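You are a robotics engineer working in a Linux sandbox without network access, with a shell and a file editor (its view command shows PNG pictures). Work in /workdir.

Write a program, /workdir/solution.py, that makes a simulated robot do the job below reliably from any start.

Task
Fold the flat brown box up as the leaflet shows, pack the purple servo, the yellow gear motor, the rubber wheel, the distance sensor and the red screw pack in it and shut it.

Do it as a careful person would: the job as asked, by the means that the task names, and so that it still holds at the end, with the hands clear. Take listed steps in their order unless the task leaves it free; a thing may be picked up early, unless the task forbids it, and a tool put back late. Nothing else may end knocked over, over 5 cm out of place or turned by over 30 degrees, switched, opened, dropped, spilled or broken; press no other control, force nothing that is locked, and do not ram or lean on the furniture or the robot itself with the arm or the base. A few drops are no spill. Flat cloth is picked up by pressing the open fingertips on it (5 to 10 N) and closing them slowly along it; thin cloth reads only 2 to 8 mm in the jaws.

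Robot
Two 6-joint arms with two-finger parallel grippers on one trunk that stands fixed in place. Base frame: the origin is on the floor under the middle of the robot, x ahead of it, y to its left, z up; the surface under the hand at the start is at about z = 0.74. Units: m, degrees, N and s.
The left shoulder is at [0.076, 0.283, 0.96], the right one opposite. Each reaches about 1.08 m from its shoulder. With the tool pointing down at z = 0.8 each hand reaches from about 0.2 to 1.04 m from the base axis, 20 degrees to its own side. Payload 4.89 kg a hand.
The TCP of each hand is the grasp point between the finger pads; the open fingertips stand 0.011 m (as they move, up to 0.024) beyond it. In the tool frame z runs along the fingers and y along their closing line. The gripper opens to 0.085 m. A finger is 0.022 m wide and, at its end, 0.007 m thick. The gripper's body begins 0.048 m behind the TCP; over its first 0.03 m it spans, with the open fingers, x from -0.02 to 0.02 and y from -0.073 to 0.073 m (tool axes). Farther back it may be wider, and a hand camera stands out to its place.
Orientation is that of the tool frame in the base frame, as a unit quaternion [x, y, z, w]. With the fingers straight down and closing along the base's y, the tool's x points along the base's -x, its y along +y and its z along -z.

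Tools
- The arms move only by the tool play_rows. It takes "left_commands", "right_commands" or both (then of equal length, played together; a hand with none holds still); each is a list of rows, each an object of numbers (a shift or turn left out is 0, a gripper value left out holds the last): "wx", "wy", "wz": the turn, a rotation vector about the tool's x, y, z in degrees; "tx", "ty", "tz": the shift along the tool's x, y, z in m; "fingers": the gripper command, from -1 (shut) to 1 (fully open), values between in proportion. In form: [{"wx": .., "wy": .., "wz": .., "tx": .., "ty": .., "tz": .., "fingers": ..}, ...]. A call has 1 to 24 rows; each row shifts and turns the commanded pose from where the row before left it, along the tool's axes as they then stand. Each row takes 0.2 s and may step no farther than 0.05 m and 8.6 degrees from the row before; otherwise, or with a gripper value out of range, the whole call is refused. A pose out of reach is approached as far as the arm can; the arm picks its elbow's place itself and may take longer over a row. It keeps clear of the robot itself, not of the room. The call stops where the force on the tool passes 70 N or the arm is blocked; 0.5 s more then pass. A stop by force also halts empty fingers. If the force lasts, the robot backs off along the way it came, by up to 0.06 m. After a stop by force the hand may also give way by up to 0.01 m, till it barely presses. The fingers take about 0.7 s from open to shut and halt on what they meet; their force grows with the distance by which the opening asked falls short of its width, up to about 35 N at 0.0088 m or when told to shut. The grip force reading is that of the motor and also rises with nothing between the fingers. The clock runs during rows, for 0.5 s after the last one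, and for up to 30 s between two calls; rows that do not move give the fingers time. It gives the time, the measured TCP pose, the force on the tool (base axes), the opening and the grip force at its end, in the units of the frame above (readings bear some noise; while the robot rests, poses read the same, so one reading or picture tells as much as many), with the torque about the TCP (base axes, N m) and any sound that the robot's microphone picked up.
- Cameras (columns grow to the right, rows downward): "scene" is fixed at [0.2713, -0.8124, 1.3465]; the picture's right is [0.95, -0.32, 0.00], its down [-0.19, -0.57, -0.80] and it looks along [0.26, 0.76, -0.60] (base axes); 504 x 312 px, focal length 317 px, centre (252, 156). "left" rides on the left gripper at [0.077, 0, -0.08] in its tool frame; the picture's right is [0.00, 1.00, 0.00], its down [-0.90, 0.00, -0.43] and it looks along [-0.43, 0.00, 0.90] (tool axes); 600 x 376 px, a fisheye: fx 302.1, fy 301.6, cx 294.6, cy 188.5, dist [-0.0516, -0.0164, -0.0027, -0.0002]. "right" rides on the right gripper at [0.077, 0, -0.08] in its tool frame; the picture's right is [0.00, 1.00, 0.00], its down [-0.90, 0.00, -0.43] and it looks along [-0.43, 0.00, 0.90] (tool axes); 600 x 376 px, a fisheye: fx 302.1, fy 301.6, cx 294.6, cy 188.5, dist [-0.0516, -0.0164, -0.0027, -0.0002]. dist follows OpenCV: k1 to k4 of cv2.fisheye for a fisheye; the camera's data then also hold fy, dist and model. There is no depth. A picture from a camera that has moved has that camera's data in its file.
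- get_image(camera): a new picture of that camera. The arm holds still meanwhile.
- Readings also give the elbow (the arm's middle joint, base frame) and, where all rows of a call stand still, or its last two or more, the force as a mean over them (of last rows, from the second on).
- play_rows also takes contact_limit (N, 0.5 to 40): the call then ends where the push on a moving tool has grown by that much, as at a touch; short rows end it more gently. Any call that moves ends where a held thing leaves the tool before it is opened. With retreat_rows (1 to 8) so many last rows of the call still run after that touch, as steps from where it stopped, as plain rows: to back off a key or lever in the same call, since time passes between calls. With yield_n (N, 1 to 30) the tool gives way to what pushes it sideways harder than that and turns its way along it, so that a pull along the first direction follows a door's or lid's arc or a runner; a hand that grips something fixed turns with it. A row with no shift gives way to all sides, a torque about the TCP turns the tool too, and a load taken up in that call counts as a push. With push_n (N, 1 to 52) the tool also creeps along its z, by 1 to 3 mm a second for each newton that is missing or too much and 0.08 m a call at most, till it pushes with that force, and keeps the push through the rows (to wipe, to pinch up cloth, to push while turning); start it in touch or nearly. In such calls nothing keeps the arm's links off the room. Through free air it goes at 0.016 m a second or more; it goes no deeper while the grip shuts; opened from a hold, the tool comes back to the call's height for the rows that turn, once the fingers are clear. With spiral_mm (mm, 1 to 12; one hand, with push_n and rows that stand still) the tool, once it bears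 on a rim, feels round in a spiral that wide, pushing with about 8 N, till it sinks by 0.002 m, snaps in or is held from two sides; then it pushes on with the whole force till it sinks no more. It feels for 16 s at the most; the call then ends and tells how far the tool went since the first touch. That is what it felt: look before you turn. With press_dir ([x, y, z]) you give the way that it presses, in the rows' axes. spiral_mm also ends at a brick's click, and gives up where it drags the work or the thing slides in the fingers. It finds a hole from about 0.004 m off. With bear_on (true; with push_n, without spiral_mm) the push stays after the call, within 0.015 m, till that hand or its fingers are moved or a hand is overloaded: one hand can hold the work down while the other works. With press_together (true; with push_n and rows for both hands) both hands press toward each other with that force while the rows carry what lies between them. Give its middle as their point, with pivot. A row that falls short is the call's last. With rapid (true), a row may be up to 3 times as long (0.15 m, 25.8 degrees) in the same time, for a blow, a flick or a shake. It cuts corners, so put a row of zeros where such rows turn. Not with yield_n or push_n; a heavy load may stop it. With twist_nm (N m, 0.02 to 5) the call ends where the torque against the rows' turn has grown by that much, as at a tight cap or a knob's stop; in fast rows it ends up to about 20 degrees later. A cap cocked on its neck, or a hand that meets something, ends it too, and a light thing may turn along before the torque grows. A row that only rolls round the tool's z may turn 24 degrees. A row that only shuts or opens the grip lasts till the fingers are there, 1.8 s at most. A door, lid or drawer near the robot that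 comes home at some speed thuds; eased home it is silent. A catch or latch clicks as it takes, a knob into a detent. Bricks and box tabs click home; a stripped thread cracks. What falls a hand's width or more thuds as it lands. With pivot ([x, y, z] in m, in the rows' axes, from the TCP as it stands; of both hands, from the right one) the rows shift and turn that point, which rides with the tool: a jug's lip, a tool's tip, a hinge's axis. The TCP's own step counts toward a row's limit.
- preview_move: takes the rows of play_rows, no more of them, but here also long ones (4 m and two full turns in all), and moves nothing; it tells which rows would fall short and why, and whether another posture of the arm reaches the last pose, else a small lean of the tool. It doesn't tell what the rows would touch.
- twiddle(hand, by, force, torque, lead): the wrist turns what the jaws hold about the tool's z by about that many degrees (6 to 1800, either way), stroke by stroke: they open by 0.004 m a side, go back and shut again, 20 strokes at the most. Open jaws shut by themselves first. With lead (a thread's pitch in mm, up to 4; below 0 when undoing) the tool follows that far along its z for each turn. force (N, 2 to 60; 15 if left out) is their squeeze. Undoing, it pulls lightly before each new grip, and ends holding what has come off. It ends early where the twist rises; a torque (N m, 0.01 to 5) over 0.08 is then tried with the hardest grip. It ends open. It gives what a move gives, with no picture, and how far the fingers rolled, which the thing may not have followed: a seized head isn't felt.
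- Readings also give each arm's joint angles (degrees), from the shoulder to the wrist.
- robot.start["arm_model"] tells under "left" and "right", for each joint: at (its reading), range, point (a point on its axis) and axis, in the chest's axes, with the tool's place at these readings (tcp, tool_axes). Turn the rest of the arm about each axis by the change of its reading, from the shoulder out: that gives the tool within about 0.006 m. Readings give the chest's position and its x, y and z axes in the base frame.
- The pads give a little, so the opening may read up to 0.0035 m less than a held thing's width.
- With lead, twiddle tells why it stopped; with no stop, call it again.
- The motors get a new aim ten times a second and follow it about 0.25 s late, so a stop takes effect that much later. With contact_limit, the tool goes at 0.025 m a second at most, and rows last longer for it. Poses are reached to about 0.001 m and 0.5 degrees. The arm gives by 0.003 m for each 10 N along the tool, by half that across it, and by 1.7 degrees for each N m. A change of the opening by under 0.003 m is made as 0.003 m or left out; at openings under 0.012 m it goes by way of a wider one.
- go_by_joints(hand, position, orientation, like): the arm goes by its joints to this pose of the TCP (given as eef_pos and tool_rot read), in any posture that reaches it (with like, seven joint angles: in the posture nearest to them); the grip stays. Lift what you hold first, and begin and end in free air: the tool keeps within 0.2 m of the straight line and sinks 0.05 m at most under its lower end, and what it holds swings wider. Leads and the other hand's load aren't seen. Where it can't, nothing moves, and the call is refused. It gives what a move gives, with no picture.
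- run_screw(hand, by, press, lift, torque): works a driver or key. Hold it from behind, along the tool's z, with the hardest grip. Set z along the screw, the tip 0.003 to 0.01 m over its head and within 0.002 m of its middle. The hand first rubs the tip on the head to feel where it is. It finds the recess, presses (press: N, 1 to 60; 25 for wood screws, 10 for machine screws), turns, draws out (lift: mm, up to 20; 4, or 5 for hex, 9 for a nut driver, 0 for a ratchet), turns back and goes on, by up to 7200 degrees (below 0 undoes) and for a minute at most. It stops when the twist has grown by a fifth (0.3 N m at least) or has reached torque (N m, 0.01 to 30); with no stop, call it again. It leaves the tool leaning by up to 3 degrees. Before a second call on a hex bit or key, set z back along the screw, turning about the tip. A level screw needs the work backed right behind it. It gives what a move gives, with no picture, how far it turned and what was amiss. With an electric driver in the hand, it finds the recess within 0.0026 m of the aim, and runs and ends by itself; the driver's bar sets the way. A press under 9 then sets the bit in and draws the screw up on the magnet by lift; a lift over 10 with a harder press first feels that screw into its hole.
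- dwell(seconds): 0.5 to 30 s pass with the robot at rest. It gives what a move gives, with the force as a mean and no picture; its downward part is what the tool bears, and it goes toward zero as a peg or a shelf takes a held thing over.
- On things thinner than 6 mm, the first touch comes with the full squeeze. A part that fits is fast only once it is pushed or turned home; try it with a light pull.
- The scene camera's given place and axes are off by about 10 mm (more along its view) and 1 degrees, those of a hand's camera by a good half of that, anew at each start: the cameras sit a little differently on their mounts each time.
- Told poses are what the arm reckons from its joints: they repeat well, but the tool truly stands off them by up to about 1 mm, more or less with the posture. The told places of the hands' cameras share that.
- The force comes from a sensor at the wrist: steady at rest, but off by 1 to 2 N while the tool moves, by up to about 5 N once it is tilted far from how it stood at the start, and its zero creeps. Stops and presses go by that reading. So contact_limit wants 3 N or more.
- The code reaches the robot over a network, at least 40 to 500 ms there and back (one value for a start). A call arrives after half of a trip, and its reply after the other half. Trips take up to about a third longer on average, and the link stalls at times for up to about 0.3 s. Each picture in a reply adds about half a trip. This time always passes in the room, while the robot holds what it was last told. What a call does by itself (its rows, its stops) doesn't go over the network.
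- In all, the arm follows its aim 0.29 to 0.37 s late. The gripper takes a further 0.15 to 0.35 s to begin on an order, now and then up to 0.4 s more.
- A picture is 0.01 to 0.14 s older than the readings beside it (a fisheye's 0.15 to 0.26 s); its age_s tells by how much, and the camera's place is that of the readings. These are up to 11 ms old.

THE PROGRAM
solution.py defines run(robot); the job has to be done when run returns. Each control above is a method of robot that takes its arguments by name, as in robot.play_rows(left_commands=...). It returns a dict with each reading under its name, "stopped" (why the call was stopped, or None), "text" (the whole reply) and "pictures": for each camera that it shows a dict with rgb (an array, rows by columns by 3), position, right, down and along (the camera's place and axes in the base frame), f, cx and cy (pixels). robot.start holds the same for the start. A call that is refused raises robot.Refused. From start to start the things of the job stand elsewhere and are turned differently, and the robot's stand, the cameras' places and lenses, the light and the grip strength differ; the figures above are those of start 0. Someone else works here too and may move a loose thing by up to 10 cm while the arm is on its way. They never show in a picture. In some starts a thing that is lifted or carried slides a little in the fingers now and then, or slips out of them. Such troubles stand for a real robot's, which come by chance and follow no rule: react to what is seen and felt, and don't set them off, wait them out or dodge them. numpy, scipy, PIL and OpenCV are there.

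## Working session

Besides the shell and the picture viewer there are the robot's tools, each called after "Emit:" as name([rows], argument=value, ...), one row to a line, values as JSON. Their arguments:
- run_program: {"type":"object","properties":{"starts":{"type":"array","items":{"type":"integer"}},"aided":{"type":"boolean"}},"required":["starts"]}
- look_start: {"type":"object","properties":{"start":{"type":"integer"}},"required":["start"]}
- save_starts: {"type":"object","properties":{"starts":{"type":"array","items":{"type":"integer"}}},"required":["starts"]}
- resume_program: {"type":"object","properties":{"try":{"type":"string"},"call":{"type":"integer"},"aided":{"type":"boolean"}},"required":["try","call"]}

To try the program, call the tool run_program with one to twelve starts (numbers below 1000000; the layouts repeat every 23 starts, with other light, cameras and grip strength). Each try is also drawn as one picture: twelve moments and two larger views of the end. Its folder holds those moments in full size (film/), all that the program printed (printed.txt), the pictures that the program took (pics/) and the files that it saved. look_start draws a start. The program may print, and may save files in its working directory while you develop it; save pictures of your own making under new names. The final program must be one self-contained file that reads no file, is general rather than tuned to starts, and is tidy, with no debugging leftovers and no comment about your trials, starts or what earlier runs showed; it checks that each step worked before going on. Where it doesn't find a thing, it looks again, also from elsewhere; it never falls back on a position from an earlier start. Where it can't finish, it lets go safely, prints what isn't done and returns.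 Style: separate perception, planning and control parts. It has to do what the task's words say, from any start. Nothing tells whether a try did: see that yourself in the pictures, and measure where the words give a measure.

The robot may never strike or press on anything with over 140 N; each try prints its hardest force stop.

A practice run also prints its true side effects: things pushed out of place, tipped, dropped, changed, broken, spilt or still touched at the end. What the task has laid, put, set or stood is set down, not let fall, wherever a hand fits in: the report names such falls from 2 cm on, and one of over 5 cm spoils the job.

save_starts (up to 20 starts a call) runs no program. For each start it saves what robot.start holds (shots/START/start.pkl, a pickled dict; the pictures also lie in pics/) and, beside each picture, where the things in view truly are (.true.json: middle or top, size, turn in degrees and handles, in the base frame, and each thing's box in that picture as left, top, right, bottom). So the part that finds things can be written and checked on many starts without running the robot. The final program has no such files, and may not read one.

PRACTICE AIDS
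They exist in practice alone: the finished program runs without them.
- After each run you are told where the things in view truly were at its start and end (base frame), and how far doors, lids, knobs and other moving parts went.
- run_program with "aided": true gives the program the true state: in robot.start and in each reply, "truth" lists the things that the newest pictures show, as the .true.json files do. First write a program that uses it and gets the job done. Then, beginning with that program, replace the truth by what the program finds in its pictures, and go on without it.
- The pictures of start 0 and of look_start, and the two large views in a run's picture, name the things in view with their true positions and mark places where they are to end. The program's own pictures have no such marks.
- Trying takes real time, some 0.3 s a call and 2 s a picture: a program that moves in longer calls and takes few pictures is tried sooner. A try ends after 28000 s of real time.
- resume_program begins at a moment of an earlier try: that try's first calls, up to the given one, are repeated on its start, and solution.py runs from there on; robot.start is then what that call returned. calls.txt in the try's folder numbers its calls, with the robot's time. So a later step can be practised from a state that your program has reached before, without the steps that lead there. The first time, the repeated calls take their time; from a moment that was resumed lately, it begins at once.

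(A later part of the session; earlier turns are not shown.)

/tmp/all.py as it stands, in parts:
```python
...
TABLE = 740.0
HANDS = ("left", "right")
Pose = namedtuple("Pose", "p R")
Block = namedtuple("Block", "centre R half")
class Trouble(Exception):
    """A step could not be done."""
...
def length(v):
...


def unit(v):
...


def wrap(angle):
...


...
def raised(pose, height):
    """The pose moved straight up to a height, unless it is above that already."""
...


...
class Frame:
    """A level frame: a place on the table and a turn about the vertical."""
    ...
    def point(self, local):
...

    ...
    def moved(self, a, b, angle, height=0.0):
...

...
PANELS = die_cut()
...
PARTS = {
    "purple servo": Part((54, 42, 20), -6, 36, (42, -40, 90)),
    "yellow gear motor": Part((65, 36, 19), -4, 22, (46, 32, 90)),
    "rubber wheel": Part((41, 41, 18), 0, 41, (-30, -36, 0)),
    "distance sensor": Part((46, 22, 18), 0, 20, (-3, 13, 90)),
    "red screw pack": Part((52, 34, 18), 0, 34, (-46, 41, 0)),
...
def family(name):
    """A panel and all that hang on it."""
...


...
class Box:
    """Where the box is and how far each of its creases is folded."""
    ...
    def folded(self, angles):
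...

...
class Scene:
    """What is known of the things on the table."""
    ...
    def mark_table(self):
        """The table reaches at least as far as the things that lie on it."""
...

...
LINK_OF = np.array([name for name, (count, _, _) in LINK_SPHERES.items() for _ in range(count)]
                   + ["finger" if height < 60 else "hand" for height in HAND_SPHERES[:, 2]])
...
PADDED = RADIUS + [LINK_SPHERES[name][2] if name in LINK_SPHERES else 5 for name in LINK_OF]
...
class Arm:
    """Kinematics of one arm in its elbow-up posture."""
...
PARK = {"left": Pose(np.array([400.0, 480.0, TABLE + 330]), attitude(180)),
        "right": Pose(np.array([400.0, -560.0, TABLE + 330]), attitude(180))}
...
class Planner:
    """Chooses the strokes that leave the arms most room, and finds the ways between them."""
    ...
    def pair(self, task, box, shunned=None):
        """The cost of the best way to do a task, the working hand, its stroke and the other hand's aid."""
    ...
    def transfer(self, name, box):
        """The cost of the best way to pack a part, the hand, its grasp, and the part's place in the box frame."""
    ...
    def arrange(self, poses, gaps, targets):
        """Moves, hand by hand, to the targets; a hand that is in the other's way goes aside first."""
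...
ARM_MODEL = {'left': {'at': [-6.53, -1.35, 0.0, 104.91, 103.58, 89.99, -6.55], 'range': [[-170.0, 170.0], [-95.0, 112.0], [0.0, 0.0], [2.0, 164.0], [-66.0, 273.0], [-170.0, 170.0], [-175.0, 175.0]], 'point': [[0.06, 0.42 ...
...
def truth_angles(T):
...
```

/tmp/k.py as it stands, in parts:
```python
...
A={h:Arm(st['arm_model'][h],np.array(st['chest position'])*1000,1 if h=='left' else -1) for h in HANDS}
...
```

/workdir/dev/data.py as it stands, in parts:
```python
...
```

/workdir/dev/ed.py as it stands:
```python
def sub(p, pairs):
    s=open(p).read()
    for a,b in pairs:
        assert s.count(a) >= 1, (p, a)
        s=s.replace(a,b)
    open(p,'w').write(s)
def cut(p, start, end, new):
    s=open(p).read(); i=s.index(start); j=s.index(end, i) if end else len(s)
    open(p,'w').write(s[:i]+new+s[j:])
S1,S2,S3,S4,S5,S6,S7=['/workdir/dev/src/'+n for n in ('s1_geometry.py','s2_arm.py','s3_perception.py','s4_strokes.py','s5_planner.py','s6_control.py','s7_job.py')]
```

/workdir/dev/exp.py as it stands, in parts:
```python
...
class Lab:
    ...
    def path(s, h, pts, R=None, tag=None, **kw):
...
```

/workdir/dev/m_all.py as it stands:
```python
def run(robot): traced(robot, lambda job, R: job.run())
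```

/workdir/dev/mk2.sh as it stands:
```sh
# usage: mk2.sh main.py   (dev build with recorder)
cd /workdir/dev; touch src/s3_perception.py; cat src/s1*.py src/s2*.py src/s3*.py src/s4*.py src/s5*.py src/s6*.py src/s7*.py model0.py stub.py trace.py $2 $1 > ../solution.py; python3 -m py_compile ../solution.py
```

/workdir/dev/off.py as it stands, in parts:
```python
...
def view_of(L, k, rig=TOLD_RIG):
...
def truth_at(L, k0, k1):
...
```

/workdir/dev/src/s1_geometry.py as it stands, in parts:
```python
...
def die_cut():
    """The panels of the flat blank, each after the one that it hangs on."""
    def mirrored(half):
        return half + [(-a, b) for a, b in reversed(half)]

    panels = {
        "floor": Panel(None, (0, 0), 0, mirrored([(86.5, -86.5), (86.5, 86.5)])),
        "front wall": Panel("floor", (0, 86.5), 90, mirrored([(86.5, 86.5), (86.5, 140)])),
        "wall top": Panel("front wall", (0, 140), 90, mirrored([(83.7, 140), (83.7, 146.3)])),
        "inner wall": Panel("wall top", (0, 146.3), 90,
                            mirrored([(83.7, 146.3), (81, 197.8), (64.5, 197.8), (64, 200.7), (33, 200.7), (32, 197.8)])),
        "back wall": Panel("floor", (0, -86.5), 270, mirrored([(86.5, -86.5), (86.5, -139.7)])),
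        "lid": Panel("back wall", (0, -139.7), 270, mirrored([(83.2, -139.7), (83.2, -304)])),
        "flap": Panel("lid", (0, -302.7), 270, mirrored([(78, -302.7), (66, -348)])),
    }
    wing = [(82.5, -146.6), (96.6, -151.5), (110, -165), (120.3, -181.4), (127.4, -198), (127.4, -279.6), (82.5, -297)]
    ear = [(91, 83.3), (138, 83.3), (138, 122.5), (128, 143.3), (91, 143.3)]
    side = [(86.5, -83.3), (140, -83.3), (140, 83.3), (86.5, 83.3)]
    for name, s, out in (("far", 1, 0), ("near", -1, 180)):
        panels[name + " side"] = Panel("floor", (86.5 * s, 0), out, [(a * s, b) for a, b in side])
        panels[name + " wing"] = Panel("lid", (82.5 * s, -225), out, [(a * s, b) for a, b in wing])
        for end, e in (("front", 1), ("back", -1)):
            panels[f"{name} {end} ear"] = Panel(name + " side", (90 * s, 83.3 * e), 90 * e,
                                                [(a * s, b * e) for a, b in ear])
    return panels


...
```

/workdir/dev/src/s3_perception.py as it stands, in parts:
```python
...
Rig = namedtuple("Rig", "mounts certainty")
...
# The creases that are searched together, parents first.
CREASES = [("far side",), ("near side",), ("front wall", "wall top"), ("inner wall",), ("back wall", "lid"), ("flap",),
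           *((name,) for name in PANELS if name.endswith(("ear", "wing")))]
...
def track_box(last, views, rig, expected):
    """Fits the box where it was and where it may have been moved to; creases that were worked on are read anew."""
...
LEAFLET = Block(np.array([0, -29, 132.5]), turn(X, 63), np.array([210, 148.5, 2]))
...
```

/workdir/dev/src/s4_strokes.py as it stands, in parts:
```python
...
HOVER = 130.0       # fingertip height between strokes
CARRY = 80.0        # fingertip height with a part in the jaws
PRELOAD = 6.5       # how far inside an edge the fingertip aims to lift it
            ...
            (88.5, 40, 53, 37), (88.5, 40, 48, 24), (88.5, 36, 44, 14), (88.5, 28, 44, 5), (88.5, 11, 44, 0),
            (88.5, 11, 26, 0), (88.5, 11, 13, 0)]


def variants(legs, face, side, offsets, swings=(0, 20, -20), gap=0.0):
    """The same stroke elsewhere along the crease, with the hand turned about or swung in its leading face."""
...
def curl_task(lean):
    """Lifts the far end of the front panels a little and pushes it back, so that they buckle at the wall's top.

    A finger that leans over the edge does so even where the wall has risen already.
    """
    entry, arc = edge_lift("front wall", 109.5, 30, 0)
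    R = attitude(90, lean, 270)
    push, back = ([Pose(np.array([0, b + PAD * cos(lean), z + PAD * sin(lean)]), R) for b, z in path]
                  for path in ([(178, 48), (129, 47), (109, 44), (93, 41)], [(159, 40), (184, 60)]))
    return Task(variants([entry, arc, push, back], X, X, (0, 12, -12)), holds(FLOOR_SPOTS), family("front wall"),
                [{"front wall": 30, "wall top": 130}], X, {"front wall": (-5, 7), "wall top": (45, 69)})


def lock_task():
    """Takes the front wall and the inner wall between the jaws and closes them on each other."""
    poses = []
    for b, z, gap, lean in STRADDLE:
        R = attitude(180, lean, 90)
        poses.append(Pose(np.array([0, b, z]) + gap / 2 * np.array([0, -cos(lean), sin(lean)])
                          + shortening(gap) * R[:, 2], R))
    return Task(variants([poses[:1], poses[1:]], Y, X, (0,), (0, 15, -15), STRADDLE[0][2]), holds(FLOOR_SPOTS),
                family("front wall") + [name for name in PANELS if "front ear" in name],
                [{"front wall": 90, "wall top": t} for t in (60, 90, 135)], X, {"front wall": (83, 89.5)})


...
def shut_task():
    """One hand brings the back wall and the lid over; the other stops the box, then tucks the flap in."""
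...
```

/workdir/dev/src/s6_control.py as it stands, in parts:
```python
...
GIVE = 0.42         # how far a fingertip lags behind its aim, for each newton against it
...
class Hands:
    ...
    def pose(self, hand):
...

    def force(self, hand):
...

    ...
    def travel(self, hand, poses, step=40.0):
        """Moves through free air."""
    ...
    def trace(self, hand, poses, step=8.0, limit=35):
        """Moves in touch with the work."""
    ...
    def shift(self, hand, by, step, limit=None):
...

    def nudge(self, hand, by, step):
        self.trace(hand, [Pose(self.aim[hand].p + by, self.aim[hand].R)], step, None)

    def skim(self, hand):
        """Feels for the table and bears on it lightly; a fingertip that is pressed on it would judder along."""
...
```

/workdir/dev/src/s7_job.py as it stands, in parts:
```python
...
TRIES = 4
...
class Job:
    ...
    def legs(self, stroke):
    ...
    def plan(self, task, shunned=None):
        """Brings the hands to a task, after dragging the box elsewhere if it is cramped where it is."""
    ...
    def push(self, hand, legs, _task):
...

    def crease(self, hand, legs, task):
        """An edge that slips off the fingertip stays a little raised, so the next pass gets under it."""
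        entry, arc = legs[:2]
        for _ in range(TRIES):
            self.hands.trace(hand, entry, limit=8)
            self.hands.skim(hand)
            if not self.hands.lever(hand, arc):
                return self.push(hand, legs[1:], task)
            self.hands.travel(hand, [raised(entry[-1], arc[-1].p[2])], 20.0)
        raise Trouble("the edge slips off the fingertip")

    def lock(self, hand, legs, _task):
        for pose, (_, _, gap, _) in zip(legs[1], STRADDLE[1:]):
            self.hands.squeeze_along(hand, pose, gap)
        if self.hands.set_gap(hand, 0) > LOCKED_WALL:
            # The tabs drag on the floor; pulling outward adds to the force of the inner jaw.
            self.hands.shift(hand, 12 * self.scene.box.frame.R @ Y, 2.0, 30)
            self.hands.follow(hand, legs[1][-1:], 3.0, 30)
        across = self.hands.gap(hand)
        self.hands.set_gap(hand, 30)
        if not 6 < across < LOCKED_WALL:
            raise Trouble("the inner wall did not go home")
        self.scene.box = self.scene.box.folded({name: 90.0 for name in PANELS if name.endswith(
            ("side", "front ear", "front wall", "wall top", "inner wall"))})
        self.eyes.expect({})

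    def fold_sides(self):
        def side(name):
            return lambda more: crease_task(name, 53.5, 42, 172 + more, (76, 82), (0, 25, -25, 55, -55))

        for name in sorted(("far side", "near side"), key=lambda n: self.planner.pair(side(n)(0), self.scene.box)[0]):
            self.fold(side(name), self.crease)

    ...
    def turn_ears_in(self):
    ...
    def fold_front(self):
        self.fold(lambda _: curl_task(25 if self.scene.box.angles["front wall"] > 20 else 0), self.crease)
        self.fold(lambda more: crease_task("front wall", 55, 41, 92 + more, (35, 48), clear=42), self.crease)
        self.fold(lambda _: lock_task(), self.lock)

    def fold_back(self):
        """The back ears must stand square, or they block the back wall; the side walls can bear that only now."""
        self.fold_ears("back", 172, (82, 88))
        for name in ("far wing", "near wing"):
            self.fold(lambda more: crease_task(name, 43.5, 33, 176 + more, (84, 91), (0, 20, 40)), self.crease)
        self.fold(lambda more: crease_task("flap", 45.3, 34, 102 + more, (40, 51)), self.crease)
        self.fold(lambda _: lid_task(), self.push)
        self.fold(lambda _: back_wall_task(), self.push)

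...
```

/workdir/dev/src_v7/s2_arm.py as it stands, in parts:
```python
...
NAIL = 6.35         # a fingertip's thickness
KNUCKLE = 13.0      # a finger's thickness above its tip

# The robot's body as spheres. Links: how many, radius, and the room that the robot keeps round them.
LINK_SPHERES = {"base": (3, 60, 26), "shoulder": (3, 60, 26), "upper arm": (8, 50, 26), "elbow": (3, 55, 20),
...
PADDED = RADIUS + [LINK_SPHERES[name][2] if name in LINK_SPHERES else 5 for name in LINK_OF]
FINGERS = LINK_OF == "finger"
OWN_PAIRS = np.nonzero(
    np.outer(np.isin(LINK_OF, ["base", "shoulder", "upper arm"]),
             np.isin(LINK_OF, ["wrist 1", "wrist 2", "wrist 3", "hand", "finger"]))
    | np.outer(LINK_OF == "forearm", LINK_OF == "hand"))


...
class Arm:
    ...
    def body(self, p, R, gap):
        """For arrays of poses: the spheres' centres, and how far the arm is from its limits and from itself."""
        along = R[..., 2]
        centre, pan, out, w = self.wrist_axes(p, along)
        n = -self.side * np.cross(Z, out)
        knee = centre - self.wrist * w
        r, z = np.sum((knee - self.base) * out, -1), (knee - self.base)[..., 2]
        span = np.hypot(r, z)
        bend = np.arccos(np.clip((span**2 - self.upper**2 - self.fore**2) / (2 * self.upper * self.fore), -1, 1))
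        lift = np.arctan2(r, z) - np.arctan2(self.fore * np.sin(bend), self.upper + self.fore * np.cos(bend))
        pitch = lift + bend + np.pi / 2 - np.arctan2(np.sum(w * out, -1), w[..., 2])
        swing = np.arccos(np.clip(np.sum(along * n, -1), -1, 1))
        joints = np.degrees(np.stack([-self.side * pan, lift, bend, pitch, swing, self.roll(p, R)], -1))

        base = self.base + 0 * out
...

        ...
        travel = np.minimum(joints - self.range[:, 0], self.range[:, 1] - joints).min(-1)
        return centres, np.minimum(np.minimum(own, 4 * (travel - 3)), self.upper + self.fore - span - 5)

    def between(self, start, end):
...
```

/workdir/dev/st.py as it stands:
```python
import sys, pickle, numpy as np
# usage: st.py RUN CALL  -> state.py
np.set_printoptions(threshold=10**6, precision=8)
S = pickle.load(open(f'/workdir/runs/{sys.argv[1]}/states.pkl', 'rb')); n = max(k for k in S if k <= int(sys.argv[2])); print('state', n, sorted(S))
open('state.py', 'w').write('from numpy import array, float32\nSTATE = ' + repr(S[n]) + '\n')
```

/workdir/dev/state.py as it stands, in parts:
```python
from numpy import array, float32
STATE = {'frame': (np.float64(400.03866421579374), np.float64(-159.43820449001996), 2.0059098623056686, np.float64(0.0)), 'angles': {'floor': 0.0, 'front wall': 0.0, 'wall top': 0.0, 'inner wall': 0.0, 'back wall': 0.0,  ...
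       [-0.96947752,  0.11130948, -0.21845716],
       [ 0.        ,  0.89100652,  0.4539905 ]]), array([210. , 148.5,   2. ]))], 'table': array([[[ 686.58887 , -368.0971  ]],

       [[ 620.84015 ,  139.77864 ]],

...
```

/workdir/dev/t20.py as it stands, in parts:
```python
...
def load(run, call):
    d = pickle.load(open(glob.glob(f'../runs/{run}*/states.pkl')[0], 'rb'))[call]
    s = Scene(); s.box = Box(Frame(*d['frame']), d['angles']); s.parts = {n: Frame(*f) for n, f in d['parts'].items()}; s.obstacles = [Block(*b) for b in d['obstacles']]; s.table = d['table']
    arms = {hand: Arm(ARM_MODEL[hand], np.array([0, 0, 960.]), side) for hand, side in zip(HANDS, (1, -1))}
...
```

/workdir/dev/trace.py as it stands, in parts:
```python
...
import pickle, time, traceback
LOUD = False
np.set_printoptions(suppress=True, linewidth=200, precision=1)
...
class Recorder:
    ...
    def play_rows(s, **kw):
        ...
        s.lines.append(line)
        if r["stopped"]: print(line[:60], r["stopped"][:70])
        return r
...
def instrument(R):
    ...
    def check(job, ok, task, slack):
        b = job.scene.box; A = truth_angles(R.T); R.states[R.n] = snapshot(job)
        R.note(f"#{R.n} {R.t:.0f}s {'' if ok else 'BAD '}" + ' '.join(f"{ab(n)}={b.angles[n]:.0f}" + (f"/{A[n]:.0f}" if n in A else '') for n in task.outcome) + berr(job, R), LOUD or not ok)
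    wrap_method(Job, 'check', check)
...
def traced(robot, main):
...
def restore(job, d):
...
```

```bash
cd /workdir/dev && export OMP_NUM_THREADS=1 && cp -r src src_v8; cat > /tmp/e.py <<'EOF'
import sys; sys.path.insert(0, '/workdir/dev')
from ed import *
sub(S1, [('(82.5 * s, -225)', '(82.5 * s, -238)')])
sub(S2, [('''KNUCKLE = 13.0      # a finger's thickness above its tip
''', '''KNUCKLE = 13.0      # a finger's thickness above its tip
STAND = (158, 802)  # front and top of the plate that bears both arms
'''), ('''FINGERS = LINK_OF == "finger"
OWN_PAIRS = np.nonzero(
    np.outer(np.isin(LINK_OF, ["base", "shoulder", "upper arm"]),
             np.isin(LINK_OF, ["wrist 1", "wrist 2", "wrist 3", "hand", "finger"]))
    | np.outer(LINK_OF == "forearm", LINK_OF == "hand"))
''', '''FINGERS = LINK_OF == "finger"
OUTER = np.isin(LINK_OF, ["wrist 1", "wrist 2", "wrist 3", "hand", "finger"])
OWN_PAIRS = np.nonzero(np.outer(np.isin(LINK_OF, ["base", "shoulder", "upper arm"]), OUTER)
                       | np.outer(LINK_OF == "forearm", LINK_OF == "hand"))
'''), ('''        return centres, np.minimum(np.minimum(own, 4 * (travel - 3)), self.upper + self.fore - span - 5)
''', '''        stand = (length(np.maximum(centres[..., OUTER, ::2] - STAND, 0)) - PADDED[OUTER]).min(-1)
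        return centres, np.minimum.reduce([own, stand, 4 * (travel - 3), self.upper + self.fore - span - 5])
''')])
sub(S4, [('''[(178, 48), (129, 47), (109, 44), (93, 41)]''', '''[(178, 47), (162, 51), (150, 54), (140, 54), (129, 50), (109, 44), (93, 41)]''')])
sub(S7, [('(84, 91), (0, 20, 40))', '(84, 91), (0, 16, -16, 32, -32))')])
cut(S7, '    def crease(self', '    def lock(self', '''    def crease(self, hand, legs, task):
        """An edge that slips off the fingertip stays a little raised, so the next pass gets under it."""
        entry, arc = legs[:2]
        bearing = 3.5
        for _ in range(TRIES):
            self.hands.trace(hand, entry, limit=8)
            free = self.hands.force(hand)
            self.hands.skim(hand, bearing)
            if not self.hands.shift(hand, (arc[0].p - self.hands.aim[hand].p) * (X + Y), 2.0, 40):
                bearing = -2.0
            elif not self.hands.lever(hand, arc, free):
                return self.push(hand, legs[1:], task)
            self.hands.travel(hand, [raised(entry[-1], arc[-1].p[2])], 20.0)
        raise Trouble("the edge slips off the fingertip")

''')
cut(S6, '    def nudge(self', None, '''    def skim(self, hand, bearing):
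        """Feels for the table and bears on it with a force; below zero it stays just clear, in case it judders."""
        before = self.force(hand)[2]
        self.shift(hand, (TABLE - 1.5 - self.aim[hand].p[2]) * Z, 0.5)
        excess = self.force(hand)[2] - before - bearing
        if abs(excess) > 1.2:
            self.shift(hand, 0.35 * excess * Z, 0.5)

    def lever(self, hand, arc, free):
        """Carries an edge along an arc, pressed against it; tells from the force in free air whether it slipped off."""
        inward = unit((arc[-1].p - arc[0].p) * (X + Y))
        preload = (free - self.force(hand)) @ inward
        missing = np.clip(PRELOAD - GIVE * preload, -3, 4)
        self.trace(hand, [Pose(p + missing * inward, R) for p, R in [self.aim[hand], *arc[1:]]], 20.0, None)
        return preload > 4 and (free - self.force(hand)) @ inward < 2.5
''')
EOF
python3 /tmp/e.py; grep -n "nudge" src/*.py; cat t14.py | head -40; cat feas.py | head -30; cat mock.py | head -40
```

```text
from off import *
def perr(n, F, G):
    e = err(F, G); e[2] = 0 if 'wheel' in n else (e[2] + 90) % 180 - 90 if n[0] in 'dr' else e[2]; return e
for run in sys.argv[1:]:
    L = data.load(run); N = next(k for k in range(1, len(L)) if L[k]['camera'] == 'scene') + 3
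    V = [view_of(L, k) for k in range(N)]; T = truth_at(L, 0, N); G = truth_frame(T)
    for W in (V[:5], V):
        f = search_blank(W); f = fit_box(f.box, W, TOLD_RIG, WIDE_FIT, 50)
        P = {n: search_part(n, W, f.box) for n in PARTS}
        print(run, len(W), f.matched, err(f.box.frame, G), *[perr(n, P[n], truth_part(T[n])).round() if P[n] else n for n in PARTS])
    print(f.rig.mounts[1:].round(1).tolist())
tile([draw(v, f.box) for v in V], 4, s=.65)
import sys,json,time
for f in ('s1_geometry','s2_arm','s4_strokes','s5_planner'): exec(open(f'src/{f}.py').read())
exec(open('model0.py').read())
def truth(k):
    T={}
    for c in ('scene','left','right'):
        for t in json.load(open(f'../shots/{k}/pics/000_{c}.true.json'))['things']: T[t['name']]=t
    return T
GUESS={2:(330,-150,-78),4:(340,-150,-78),18:(330,-230,-120),22:(330,-330,-110)}
def leaflet_block(F):
    R=F.R@turn(X,63); return Block(F.point([0,-96.5+67.4,132.5]),R,np.array([210,148.5,2.]))
def scene_of(k):
    T=truth(k); s=Scene(); b=T['flat brown box']; s.box=Box(Frame(b['centre'][0]*1000,b['centre'][1]*1000,wrap(b['yaw']-180)))
    for n in PARTS: s.parts[n]=Frame(T[n]['centre'][0]*1000,T[n]['centre'][1]*1000,T[n]['yaw'])
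    t=T.get('box leaflet'); F=Frame(t['centre'][0]*1000,t['centre'][1]*1000,t['yaw']) if t else s.box.frame.moved(*GUESS[k])
    s.leaflet=leaflet_block(F); return s
ARMS={h:Arm(ARM_MODEL[h],np.array([0,0,960.]),1 if h=='left' else -1) for h in HANDS}
def tasks():
    t=[(n[:1]+'s',crease_task(n+' side',53.5,41,163,(68,80),(0,25,-25,50,-50))) for n in ('far','near')]
    t+=[(n[:1]+e[:1]+'e',ear_task(f'{n} {e} ear',80,150)) for e in ('front','back') for n in ('far','near')]
    t+=[('curl',curl_task()),('fw',crease_task('front wall',55,41,92,(35,48),clear=42)),('lock',lock_task())]
    t+=[(n[:1]+'w',crease_task(n+' wing',43.5,33,176,(85,91),(0,20,40))) for n in ('far','near')]
    t+=[('flap',crease_task('flap',45.3,34,102,(35,51))),('lid',lid_task()),('bw',back_wall_task())]
    return t
if __name__=='__main__':
  TS=tasks(); SH=shut_task()
  print('  ',*[f'{n:>5}' for n,_ in TS],*[f'{n.split()[-1][:5]:>5}' for n in PARTS],' shut')
  for k in map(int,sys.argv[1:]) if sys.argv[1:] else range(23):
    s=scene_of(k); P=Planner(ARMS,s); out=[]; t0=time.time()
    f=lambda r: f"{r[1][0]}{r[0]:4.1f}" if r[1] else '  ---'
import sys, json, pickle, os
for f in ('s1_geometry','s2_arm','s4_strokes','s5_planner','s6_control','s7_job'): exec(open(f'src/{f}.py').read())
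exec(open('stub.py').read()); exec(open('model0.py').read())
def truth(k):
    T={}
    for c in ('scene','left','right'):
        for t in json.load(open(f'../shots/{k}/pics/000_{c}.true.json'))['things']: T[t['name']]=t
    return T
GUESS={2:(380,-150,-78),4:(340,-150,-78),18:(330,-230,-120),22:(330,-330,-110)}
class MockRobot:
    class Refused(Exception): pass
    def __init__(s,k):
        s.start=pickle.load(open(f'../shots/{k}/start.pkl','rb')); s.r=dict(s.start); s.k=k; s.worst={}; s.job=None; s.n=0; s.t=0; s.grip=None
    def play_rows(s,**kw):
        h='left' if 'left_commands' in kw else 'right'; rows=kw[h+'_commands']; assert 1<=len(rows)<=24; s.n+=1
        p=np.array(s.r[h+'_eef_pos']); R=Rotation.from_quat(s.r[h+'_tool_rot']).as_matrix(); poses=[]; s.r=dict(s.r); F=np.zeros(3); s.t+=0.8
        if 'push_n' in kw:
            d=R@kw['press_dir']; p=p+d*(0.006+(0 if kw.get('bear_on') else 0.001)); F=-d*(kw['push_n'] if kw.get('bear_on') else 5)
        for row in rows:
            t=np.array([row.get(k,0) for k in('tx','ty','tz')]); w=np.array([row.get(k,0) for k in('wx','wy','wz')]); assert length(t)<=0.05 and length(w)<=8.6
            s.t+=max(0.2,length(t)/0.025 if 'contact_limit' in kw else 0)
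            p=p+R@t; R=R@cv2.Rodrigues(np.radians(w).astype(float))[0]; poses.append(Pose(p*1000+TIP*R[:,2],R))
            if 'fingers' in row:
                g=(row['fingers']+1)/2*0.085
                if g==0 and poses[-1].p[2]<TABLE+45: g=0.0095
                s.r[h+'_finger_gap']=g
        s.r[h+'_eef_pos']=p; s.r[h+'_tool_rot']=Rotation.from_matrix(R).as_quat(); s.r[h+'_force']=F
        A=s.job.planner.arms; c,e=A[h].body(*stacked(poses),s.r[h+'_finger_gap']*1000); o=A[other(h)].body(*stacked([tip_pose(s.r,other(h))]),0)[0]
        for n,v in (('ease',e.min()),('arms',room_between(c,o).min()),('leaf',(distance_to([s.leaf],c)-RADIUS).min()),('parts',(distance_to([b for b in s.job.scene.part_blocks(s.job.now)],c)-RADIUS).min())):
            if v<s.worst.get(n,(1e9,))[0]: s.worst[n]=(v,s.job.now)
        return s.r
class Eyes(TruthEyes):
    def views(s,c): return []
    def watch_box(s,expected=None): s.scene.box=s.scene.box.folded(expected or {})
    def watch_part(s,*a): pass
    def find_box(s,v): pass
    def find_parts(s,v): return TruthEyes.find_parts(s,v) if not s.scene.parts else set(PARTS)
    def find_table(s,v):
        f=f'tables/{s.robot.k}.pkl'
        if os.path.exists(f):
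```

```bash
cd /workdir/dev && export OMP_NUM_THREADS=1 && cat > reh.py <<'EOF'
# planning rehearsal on all layouts
from t20 import *
import json, time, re
def truth(k):
    T = {}
    for c in ('scene', 'left', 'right'):
        for t in json.load(open(f'../shots/{k}/pics/000_{c}.true.json'))['things']: T[t['name']] = t
    return T
def scene_of(k):
    for d in sorted(glob.glob('../runs/*/states.pkl'), reverse=True):
        run = d.split('/')[2]
        if int(run.split('start')[1]) % 23 == k and int(run[:3]) >= 55:
            S = pickle.load(open(d, 'rb'))
            if S and min(S) < 50 and len(S[min(S)]['parts']) == 5 and S[min(S)]['obstacles'] and not any(S[min(S)]['angles'].values()): return load(run, min(S))[0]
    T = truth(k); s = Scene(); b = T['flat brown box']; s.box = Box(Frame(b['centre'][0] * 1000, b['centre'][1] * 1000, wrap(b['yaw'] - 180)))
    for n in PARTS: s.parts[n] = Frame(T[n]['centre'][0] * 1000, T[n]['centre'][1] * 1000, T[n]['yaw'])
    t = T.get('box leaflet'); F = Frame(t['centre'][0] * 1000, t['centre'][1] * 1000, t['yaw']) if t else s.box.frame.moved(330, -330, -110)
    s.obstacles = [Block(F.point(LEAFLET.centre), F.R @ LEAFLET.R, LEAFLET.half)]; s.mark_table(); return s
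class Dry(Job):
    def __init__(s, k):
        s.scene = scene_of(k); s.planner = Planner({hand: Arm(ARM_MODEL[hand], np.array([0, 0, 960.]), side) for hand, side in zip(HANDS, (1, -1))}, s.scene); s.out = []; s.poses = dict(PARK)
    def go(s, targets, step=0):
        try:
            for h, way in s.planner.arrange(s.poses, dict.fromkeys(HANDS, 0), targets): s.poses[h] = way[-1]
        except Trouble: s.out.append('NOWAY'); s.poses.update(targets)
    def ready(s, strokes):
        s.go({**PARK, **{hand: raised(s.legs(stroke)[0][0], TABLE + HOVER) for hand, stroke in strokes.items()}})
        for h, st in strokes.items(): s.poses[h] = raised(s.legs(st)[-1][-1], TABLE + HOVER)
        return True
    def drag(s, hand, stroke, shift):
        s.ready({hand: stroke}); s.scene.box = Box(s.scene.box.frame.moved(*shift), s.scene.box.angles); s.out.append(f'D{shift}'.replace(' ', ''))
    def fold(s, make, work):
        task = make(0); name = ''.join(w[0] for w in list(task.outcome)[-1].split())
        try: hand = s.plan(task)[0]; c = s.planner.pair(task, s.scene.box)[0]; s.out.append(f'{name}:{hand[0]}{c:.0f}' if c > 3.5 else hand[0])
        except Trouble as t: s.out.append(f'{name}:FAIL')
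        s.scene.box = s.scene.box.folded({n: u for n, (_, u) in task.outcome.items()})
        if work == s.lock: s.scene.box = s.scene.box.folded({name: 90.0 for name in PANELS if name.endswith(("side", "front ear", "front wall", "wall top", "inner wall"))})
    def pack(s, name):
        c, hand, grasp, slot = s.planner.transfer(name, s.scene.box)
        s.out.append(f'{name.split()[-1]}:FAIL' if hand is None else f'{name.split()[-1]}:{hand[0]}{c:.0f}' if c > 3.5 else hand[0].upper())
        if hand:
            s.go({**PARK, hand: raised(s.scene.parts[name].pose(grasp.legs[0][0]), TABLE + HOVER)}); s.scene.parts[name] = s.scene.box.frame.moved(*slot)
            s.go({hand: raised(s.scene.parts[name].pose(grasp.legs[0][0]), TABLE + CARRY)})
if __name__ == '__main__':
    for k in map(int, sys.argv[1:]) if sys.argv[1:] else range(23):
        J = Dry(k); F = J.scene.box.frame; J.fold_sides(); J.turn_ears_in(); J.fold_front(); J.fold_back()
        for n in PARTS: J.pack(n)
        J.fold(lambda _: shut_task(), None); print(k, f'@{F.origin[0]:.0f},{F.origin[1]:.0f},{wrap(F.angle):.0f}', *J.out, flush=True)
EOF
time python3 reh.py
```

```text
0 @423,-108,-8 l r l l r r l l l r r r nw:r4 r r r L L L L L r
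1 @431,-228,4 l l l l r r l l l r r r r r r r L L L L L r
2 @632,-139,57 l r l l r r l l l r r D(0,40,0) l r r D(0,0,-10) r l:r5 L L L R L r
3 @438,-189,-20 l l l l r r l l l r r r D(25,80,0) l r r r L L L L L r
4 @739,-156,-13 r l l l r r l l l r r r l r r r R motor:r5 R R L r
5 @461,-107,-5 l r l l r r l l l r r r l r r r L L L L L r
6 @364,-32,-5 l l l l r r l l l r r l r r r l:r4 L R L R L r
7 @495,-219,-9 r l l l r r l l l r r r D(0,40,0) l r r r L L L L L r
Still running in the background as job /tmp/bash_jobs.1000/ff0f9010022c (pid 8814).
```

```bash
cat /tmp/bash_jobs.1000/ff0f9010022c/stdout | tail -n +9; ps aux --sort=-%cpu | head -4 | cut -c1-150
```

```text
8 @441,-163,-23 l l l l r r l l l r r r D(50,40,0) l r r r L L L L L r
9 @449,-127,6 r l l l r r l l l r r D(-25,0,0) r D(25,-40,0) r r r r L L L L L r
10 @322,-77,-1 r D(50,-40,0) r l l r r l l l r r r D(0,80,0) r r r r L L L L L r
11 @400,-160,2 r l l l r r l l l r r l D(0,0,10) r r r r L L L R L r
12 @438,-157,-15 l l l l r r l l l r r r D(25,40,0) r r r r R L L R L r
13 @470,-79,-5 l r l l r r l l l r r r l r r r L L L R L r
14 @484,-104,9 l r l l r r l l l r r r r r r r L L L sensor:l4 L r
USER       PID %CPU %MEM    VSZ   RSS TTY      STAT START   TIME COMMAND
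root      6334  0.3  0.0      0     0 ?        I    13:05   0:36 [kdamond.0]
```

```bash
cd /workdir/dev && export OMP_NUM_THREADS=1 && cat > t23.py <<'EOF'
from off import *
import re
LOCK = {n: 90.0 for n in PANELS if n.endswith(("side", "front ear", "front wall", "wall top", "inner wall"))}
for run in sys.argv[1:]:
    L = data.load(run); S = pickle.load(open(f'../runs/{run}/states.pkl', 'rb')); ks = sorted(S)
    k = next(k for k in ks if S[k]['angles']['inner wall'] == 90); d = S[ks[ks.index(k) - 1]]; rig = Rig(*d['rig']); last = Box(Frame(*d['frame']), d['angles'])
    idx = [i for i, l in enumerate(L) if ks[ks.index(k) - 1] < l['n'] <= k]
    for ii in (idx[-3:], idx[:3]):
        b = track_box(last, [view_of(L, i, rig) for i in ii], rig, LOCK).box; A = truth_angles(truth_at(L, ii[0], ii[-1] + 1))
        print(run, L[ii[0]]['n'], *[f"{''.join(w[0] for w in n.split())}={b.angles[n]:.0f}/{A.get(n, -1):.0f}" for n in LOCK], flush=True)
EOF
python3 t23.py 062_start14{4,5,6,7,9} 062_start165 062_start179; cat /tmp/bash_jobs.1000/ff0f9010022c/stdout | tail -n +16
```

```text
062_start144 240 fw=87/90 wt=102/80 iw=77/99 fs=88/89 ffe=90/90 ns=88/90 nfe=90/90
062_start144 213 fw=46/48 wt=63/49 iw=0/13 fs=76/77 ffe=88/76 ns=77/-1 nfe=89/76
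062_start145 241 fw=92/90 wt=88/81 iw=87/98 fs=89/89 ffe=90/90 ns=88/90 nfe=90/90
062_start145 213 fw=46/47 wt=0/56 iw=62/2 fs=74/76 ffe=88/78 ns=77/77 nfe=90/76
062_start146 282 fw=50/51 wt=13/28 iw=87/71 fs=79/80 ffe=90/79 ns=82/84 nfe=88/82
062_start146 213 fw=45/47 wt=6/15 iw=62/49 fs=74/75 ffe=75/75 ns=75/76 nfe=74/74
062_start147 236 fw=92/90 wt=90/80 iw=85/99 fs=88/89 ffe=90/90 ns=88/89 nfe=88/90
062_start147 211 fw=45/46 wt=58/47 iw=2/12 fs=71/-1 ffe=74/73 ns=76/76 nfe=89/75
062_start149 287 fw=89/90 wt=88/80 iw=88/99 fs=89/89 ffe=90/90 ns=87/90 nfe=89/90
062_start149 262 fw=45/47 wt=62/48 iw=0/14 fs=73/75 ffe=88/76 ns=77/78 nfe=75/76
062_start165 268 fw=87/90 wt=58/80 iw=117/99 fs=87/89 ffe=92/90 ns=88/89 nfe=91/90
062_start165 243 fw=46/47 wt=60/51 iw=1/8 fs=75/76 ffe=80/76 ns=76/76 nfe=89/75
062_start179 241 fw=87/90 wt=60/79 iw=90/100 fs=87/-1 ffe=94/90 ns=87/89 nfe=94/90
062_start179 215 fw=47/46 wt=4/45 iw=63/15 fs=73/-1 ffe=74/73 ns=74/75 nfe=89/74
```

```bash
cd /workdir/dev && export OMP_NUM_THREADS=1 && cat > /tmp/e.py <<'EOF'
import sys; sys.path.insert(0, '/workdir/dev')
from ed import *
sub(S4, [('''            (88.5, 11, 26, 0), (88.5, 11, 13, 0)]
''', '''            (88.5, 11, 26, 0), (88.5, 11, 13, 0)]
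# The creases that the locked front wall holds square.
LOCKED = [name for name in PANELS if name.endswith(("side", "front ear")) or name in family("front wall")]
'''), ('''X, {"front wall": (83, 89.5)})''', '''X,
                {**dict.fromkeys(LOCKED, (0, 90)), "front wall": (80, 90)})''')])
cut(S7, '''        self.scene.box = self.scene.box.folded({name: 90.0 for name in PANELS if name.endswith(''', '''
    def fold_sides''', '')
sub(S7, [('''        self.fold(lambda _: lock_task(), self.lock)
''', '''        self.fold(lambda _: lock_task(), self.lock)
        self.scene.box = self.scene.box.folded(dict.fromkeys(LOCKED, 90.0))
''')])
sub('trace.py', [("for n in task.outcome) + berr", "for n in (['front wall', 'wall top', 'inner wall'] if 'wall top' in task.outcome else task.outcome)) + berr")])
EOF
python3 /tmp/e.py; sed -i 's/^LOUD = False/LOUD = True/' trace.py; python3 st.py 062_start146 163; cat > m_x.py <<'EOF'
def main(job, R):
    restore(job, STATE); job.fold_front()
    print('\n'.join(l[:50] for l in R.lines[8:21]))
def run(robot): traced(robot, main)
EOF
sh mk2.sh m_x.py state.py; cat /tmp/bash_jobs.1000/ff0f9010022c/stdout | tail -n +16
```

```text
state 163 [34, 58, 87, 106, 125, 144, 163, 186, 209, 284, 304, 323, 342, 361]
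```

Emit:
resume_program(try="062_start146", call=163, aided=true)

```text
start 146: the program ran to its end; ended at 461 s after 79 calls; force stops 0; side effects: none; picture: runs/067_start146/film.png
truly, at the start (base frame, m): flat brown box middle [0.439, -0.162, 0.741], turned 157.0 degrees; purple servo middle [0.355, 0.093, 0.75], turned 132.0 degrees; flat brown box inside top [0.439, -0.164, 0.743], turned 157.0 degrees; yellow gear motor middle [0.698, 0.088, 0.749], turned -170.0 degrees; rubber wheel middle [0.478, 0.092, 0.749], turned -9.0 degrees; distance sensor middle [0.554, 0.143, 0.749], turned -68.0 degrees; red screw pack middle [0.684, 0.007, 0.749], turned 21.0 degrees; box leaflet middle [0.713, -0.357, 0.873], turned -98.0 degrees; flat brown box left side middle [0.543, -0.207, 0.741], turned to -0.0 degrees (shut 90.0, open 0.0); flat brown box left back ear middle [0.498, -0.31, 0.741], turned to 0.0 degrees (shut 90.0, open 0.0); door lever middle [0.972, 0.411, 1.021], turned to -0.0 degrees (shut 0.0, open 40.0); flat brown box left front ear middle [0.588, -0.104, 0.741], turned to -0.0 degrees (shut 90.0, open 0.0); flat brown box left lid wing middle [0.444, -0.409, 0.741], turned to 0.0 degrees (shut 90.0, open 0.0); flat brown box back wall middle [0.394, -0.266, 0.741], turned to -0.0 degrees (shut 90.0, open 0.0); flat brown box front wall middle [0.484, -0.058, 0.741], turned to -0.0 degrees (shut 90.0, open 0.0); flat brown box wall top middle [0.496, -0.031, 0.741], turned to -0.0 degrees (shut 90.0, open 0.0)
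truly, at the end (base frame, m): flat brown box middle [0.431, -0.157, 0.741], turned 157.0 degrees; purple servo middle [0.355, 0.093, 0.75], turned 132.0 degrees; flat brown box inside top [0.43, -0.159, 0.743], turned 157.0 degrees; yellow gear motor middle [0.698, 0.088, 0.749], turned -170.0 degrees; rubber wheel middle [0.478, 0.092, 0.749], turned -9.0 degrees; distance sensor middle [0.554, 0.143, 0.749], turned -68.0 degrees; red screw pack middle [0.684, 0.007, 0.749], turned 21.0 degrees; flat brown box wall top middle [0.463, -0.081, 0.795], turned to 80.9 degrees (shut 90.0, open 0.0); flat brown box inner wall middle [0.462, -0.084, 0.769], turned to 98.3 degrees (shut 90.0, open 0.0); flat brown box front wall middle [0.465, -0.078, 0.768], turned to 89.5 degrees (shut 90.0, open 0.0); flat brown box left front ear middle [0.516, -0.103, 0.769], turned to 89.6 degrees (shut 90.0, open 0.0); flat brown box right front ear middle [0.411, -0.058, 0.768], turned to 89.6 degrees (shut 90.0, open 0.0); flat brown box left back ear middle [0.449, -0.273, 0.769], turned to 56.4 degrees (shut 90.0, open 0.0); flat brown box right back ear middle [0.333, -0.225, 0.768], turned to 53.8 degrees (shut 90.0, open 0.0); flat brown box back wall middle [0.386, -0.262, 0.742], turned to 0.2 degrees (shut 90.0, open 0.0); flat brown box right side middle [0.351, -0.124, 0.768], turned to 89.7 degrees (shut 90.0, open 0.0)
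truly, parts that move: flat brown box left side turns from 90 (shut) to 0 (open) degrees: -0 at the start, -0 to 151.6 on the way, 88.8 at the end; flat brown box left back ear turns from 90 (shut) to 0 (open) degrees: 0 at the start, -41.2 to 108.2 on the way, 56.4 at the end; door lever turns from 0 (shut) to 40 (open) degrees: -0 at the start, -0 to -0 on the way, -0 at the end; flat brown box left front ear turns from 90 (shut) to 0 (open) degrees: -0 at the start, -41.2 to 146 on the way, 89.6 at the end; flat brown box left lid wing turns from 90 (shut) to 0 (open) degrees: 0 at the start, 0 to 0 on the way, 0 at the end; flat brown box back wall turns from 90 (shut) to 0 (open) degrees: -0 at the start, -0 to 0.5 on the way, 0.2 at the end; flat brown box front wall turns from 90 (shut) to 0 (open) degrees: -0 at the start, -0 to 91.1 on the way, 89.5 at the end; flat brown box wall top turns from 90 (shut) to 0 (open) degrees: -0 at the start, -0 to 130.1 on the way, 80.9 at the end
#23 360s fw=0/0 wt=69/67 iw=0/2 e1.3,-0.3,0.1
#46 403s fw=47/48 e0.9,-0.2,0.0
  65 l 4r -0.2,67.0,41.8 F 0,-0,2 g44.3 stopped in row 2 (le stopped in row 2 (left hand): the held thing left the tool; the comman
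#79 461s fw=87/90 wt=81/81 iw=93/98 e1.3,-0.2,-0.0
  10 l 4r -0.2,214.5,62.6 F -0,-1,-0 g0.0 
  11 l 8r 0.2,214.3,7.6 F -1,-0,-0 g0.0 
  12 l 2r 0.1,214.0,2.7 F -1,-1,0 g0.0 
  13 l 9r 0.2,214.1,-0.2 F -2,0,5 g0.0 
  14 l 8r 0.4,208.4,0.1 F -3,21,6 g0.0 
  15 l 7r 0.2,193.1,50.2 F 0,6,2 g0.0 
  16 l 14r 0.1,104.0,42.0 F -0,1,0 g0.0 
  17 l 12r -0.5,195.1,60.9 F -0,-1,-1 g0.0 
  18 l 4r 0.4,195.4,129.6 F -1,-1,0 g0.0 
  19 r 4r -0.4,-26.2,15.7 F -1,1,-1 g0.0 
  20 r 6r -0.3,-26.3,129.5 F -1,1,-1 g0.0 
#23 box moved 1 e1.3,-0.3,0.1
#23 360s fw=0/0 wt=69/67 iw=0/2 e1.3,-0.3,0.1
calls 79 sim 461s real 170s cpu 9s
```

```bash
cd /workdir/dev && export OMP_NUM_THREADS=1 && sed -i 's/^LOUD = True/LOUD = False/' trace.py && python3 - <<'EOF'
from ed import *
sub('trace.py', [('if r["stopped"]: print(line[:60], r["stopped"][:70])', 'if r["stopped"] and "changed by as" not in r["stopped"] and "held thing left" not in r["stopped"]: print(line[:50], r["stopped"][18:90])')])
EOF
sh mk2.sh m_all.py; cat /tmp/bash_jobs.1000/ff0f9010022c/stdout | tail -n +16
```

```text
15 @400,-164,1 r l l l r r l l l r r r D(0,0,10) r r r r L L L L L r
16 @444,-41,-14 l l l l r r l l l r r l r r r r L L L L L r
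17 @369,-162,-13 r r l l r D(0,80,0) r l l l r r l r r r l:r4 L L L L L r
18 @650,-156,77 l r l l r r l l l r r D(-25,40,0) l r r D(50,80,-20) r D(50,0,-10) l:r4 servo:l4 L L L L r
19 @395,-163,-14 l D(-25,-40,0) r l l r D(25,0,10) nbe:r7 l l l r r D(-25,0,0) r D(80,120,0) l r r r L R L L L r
```

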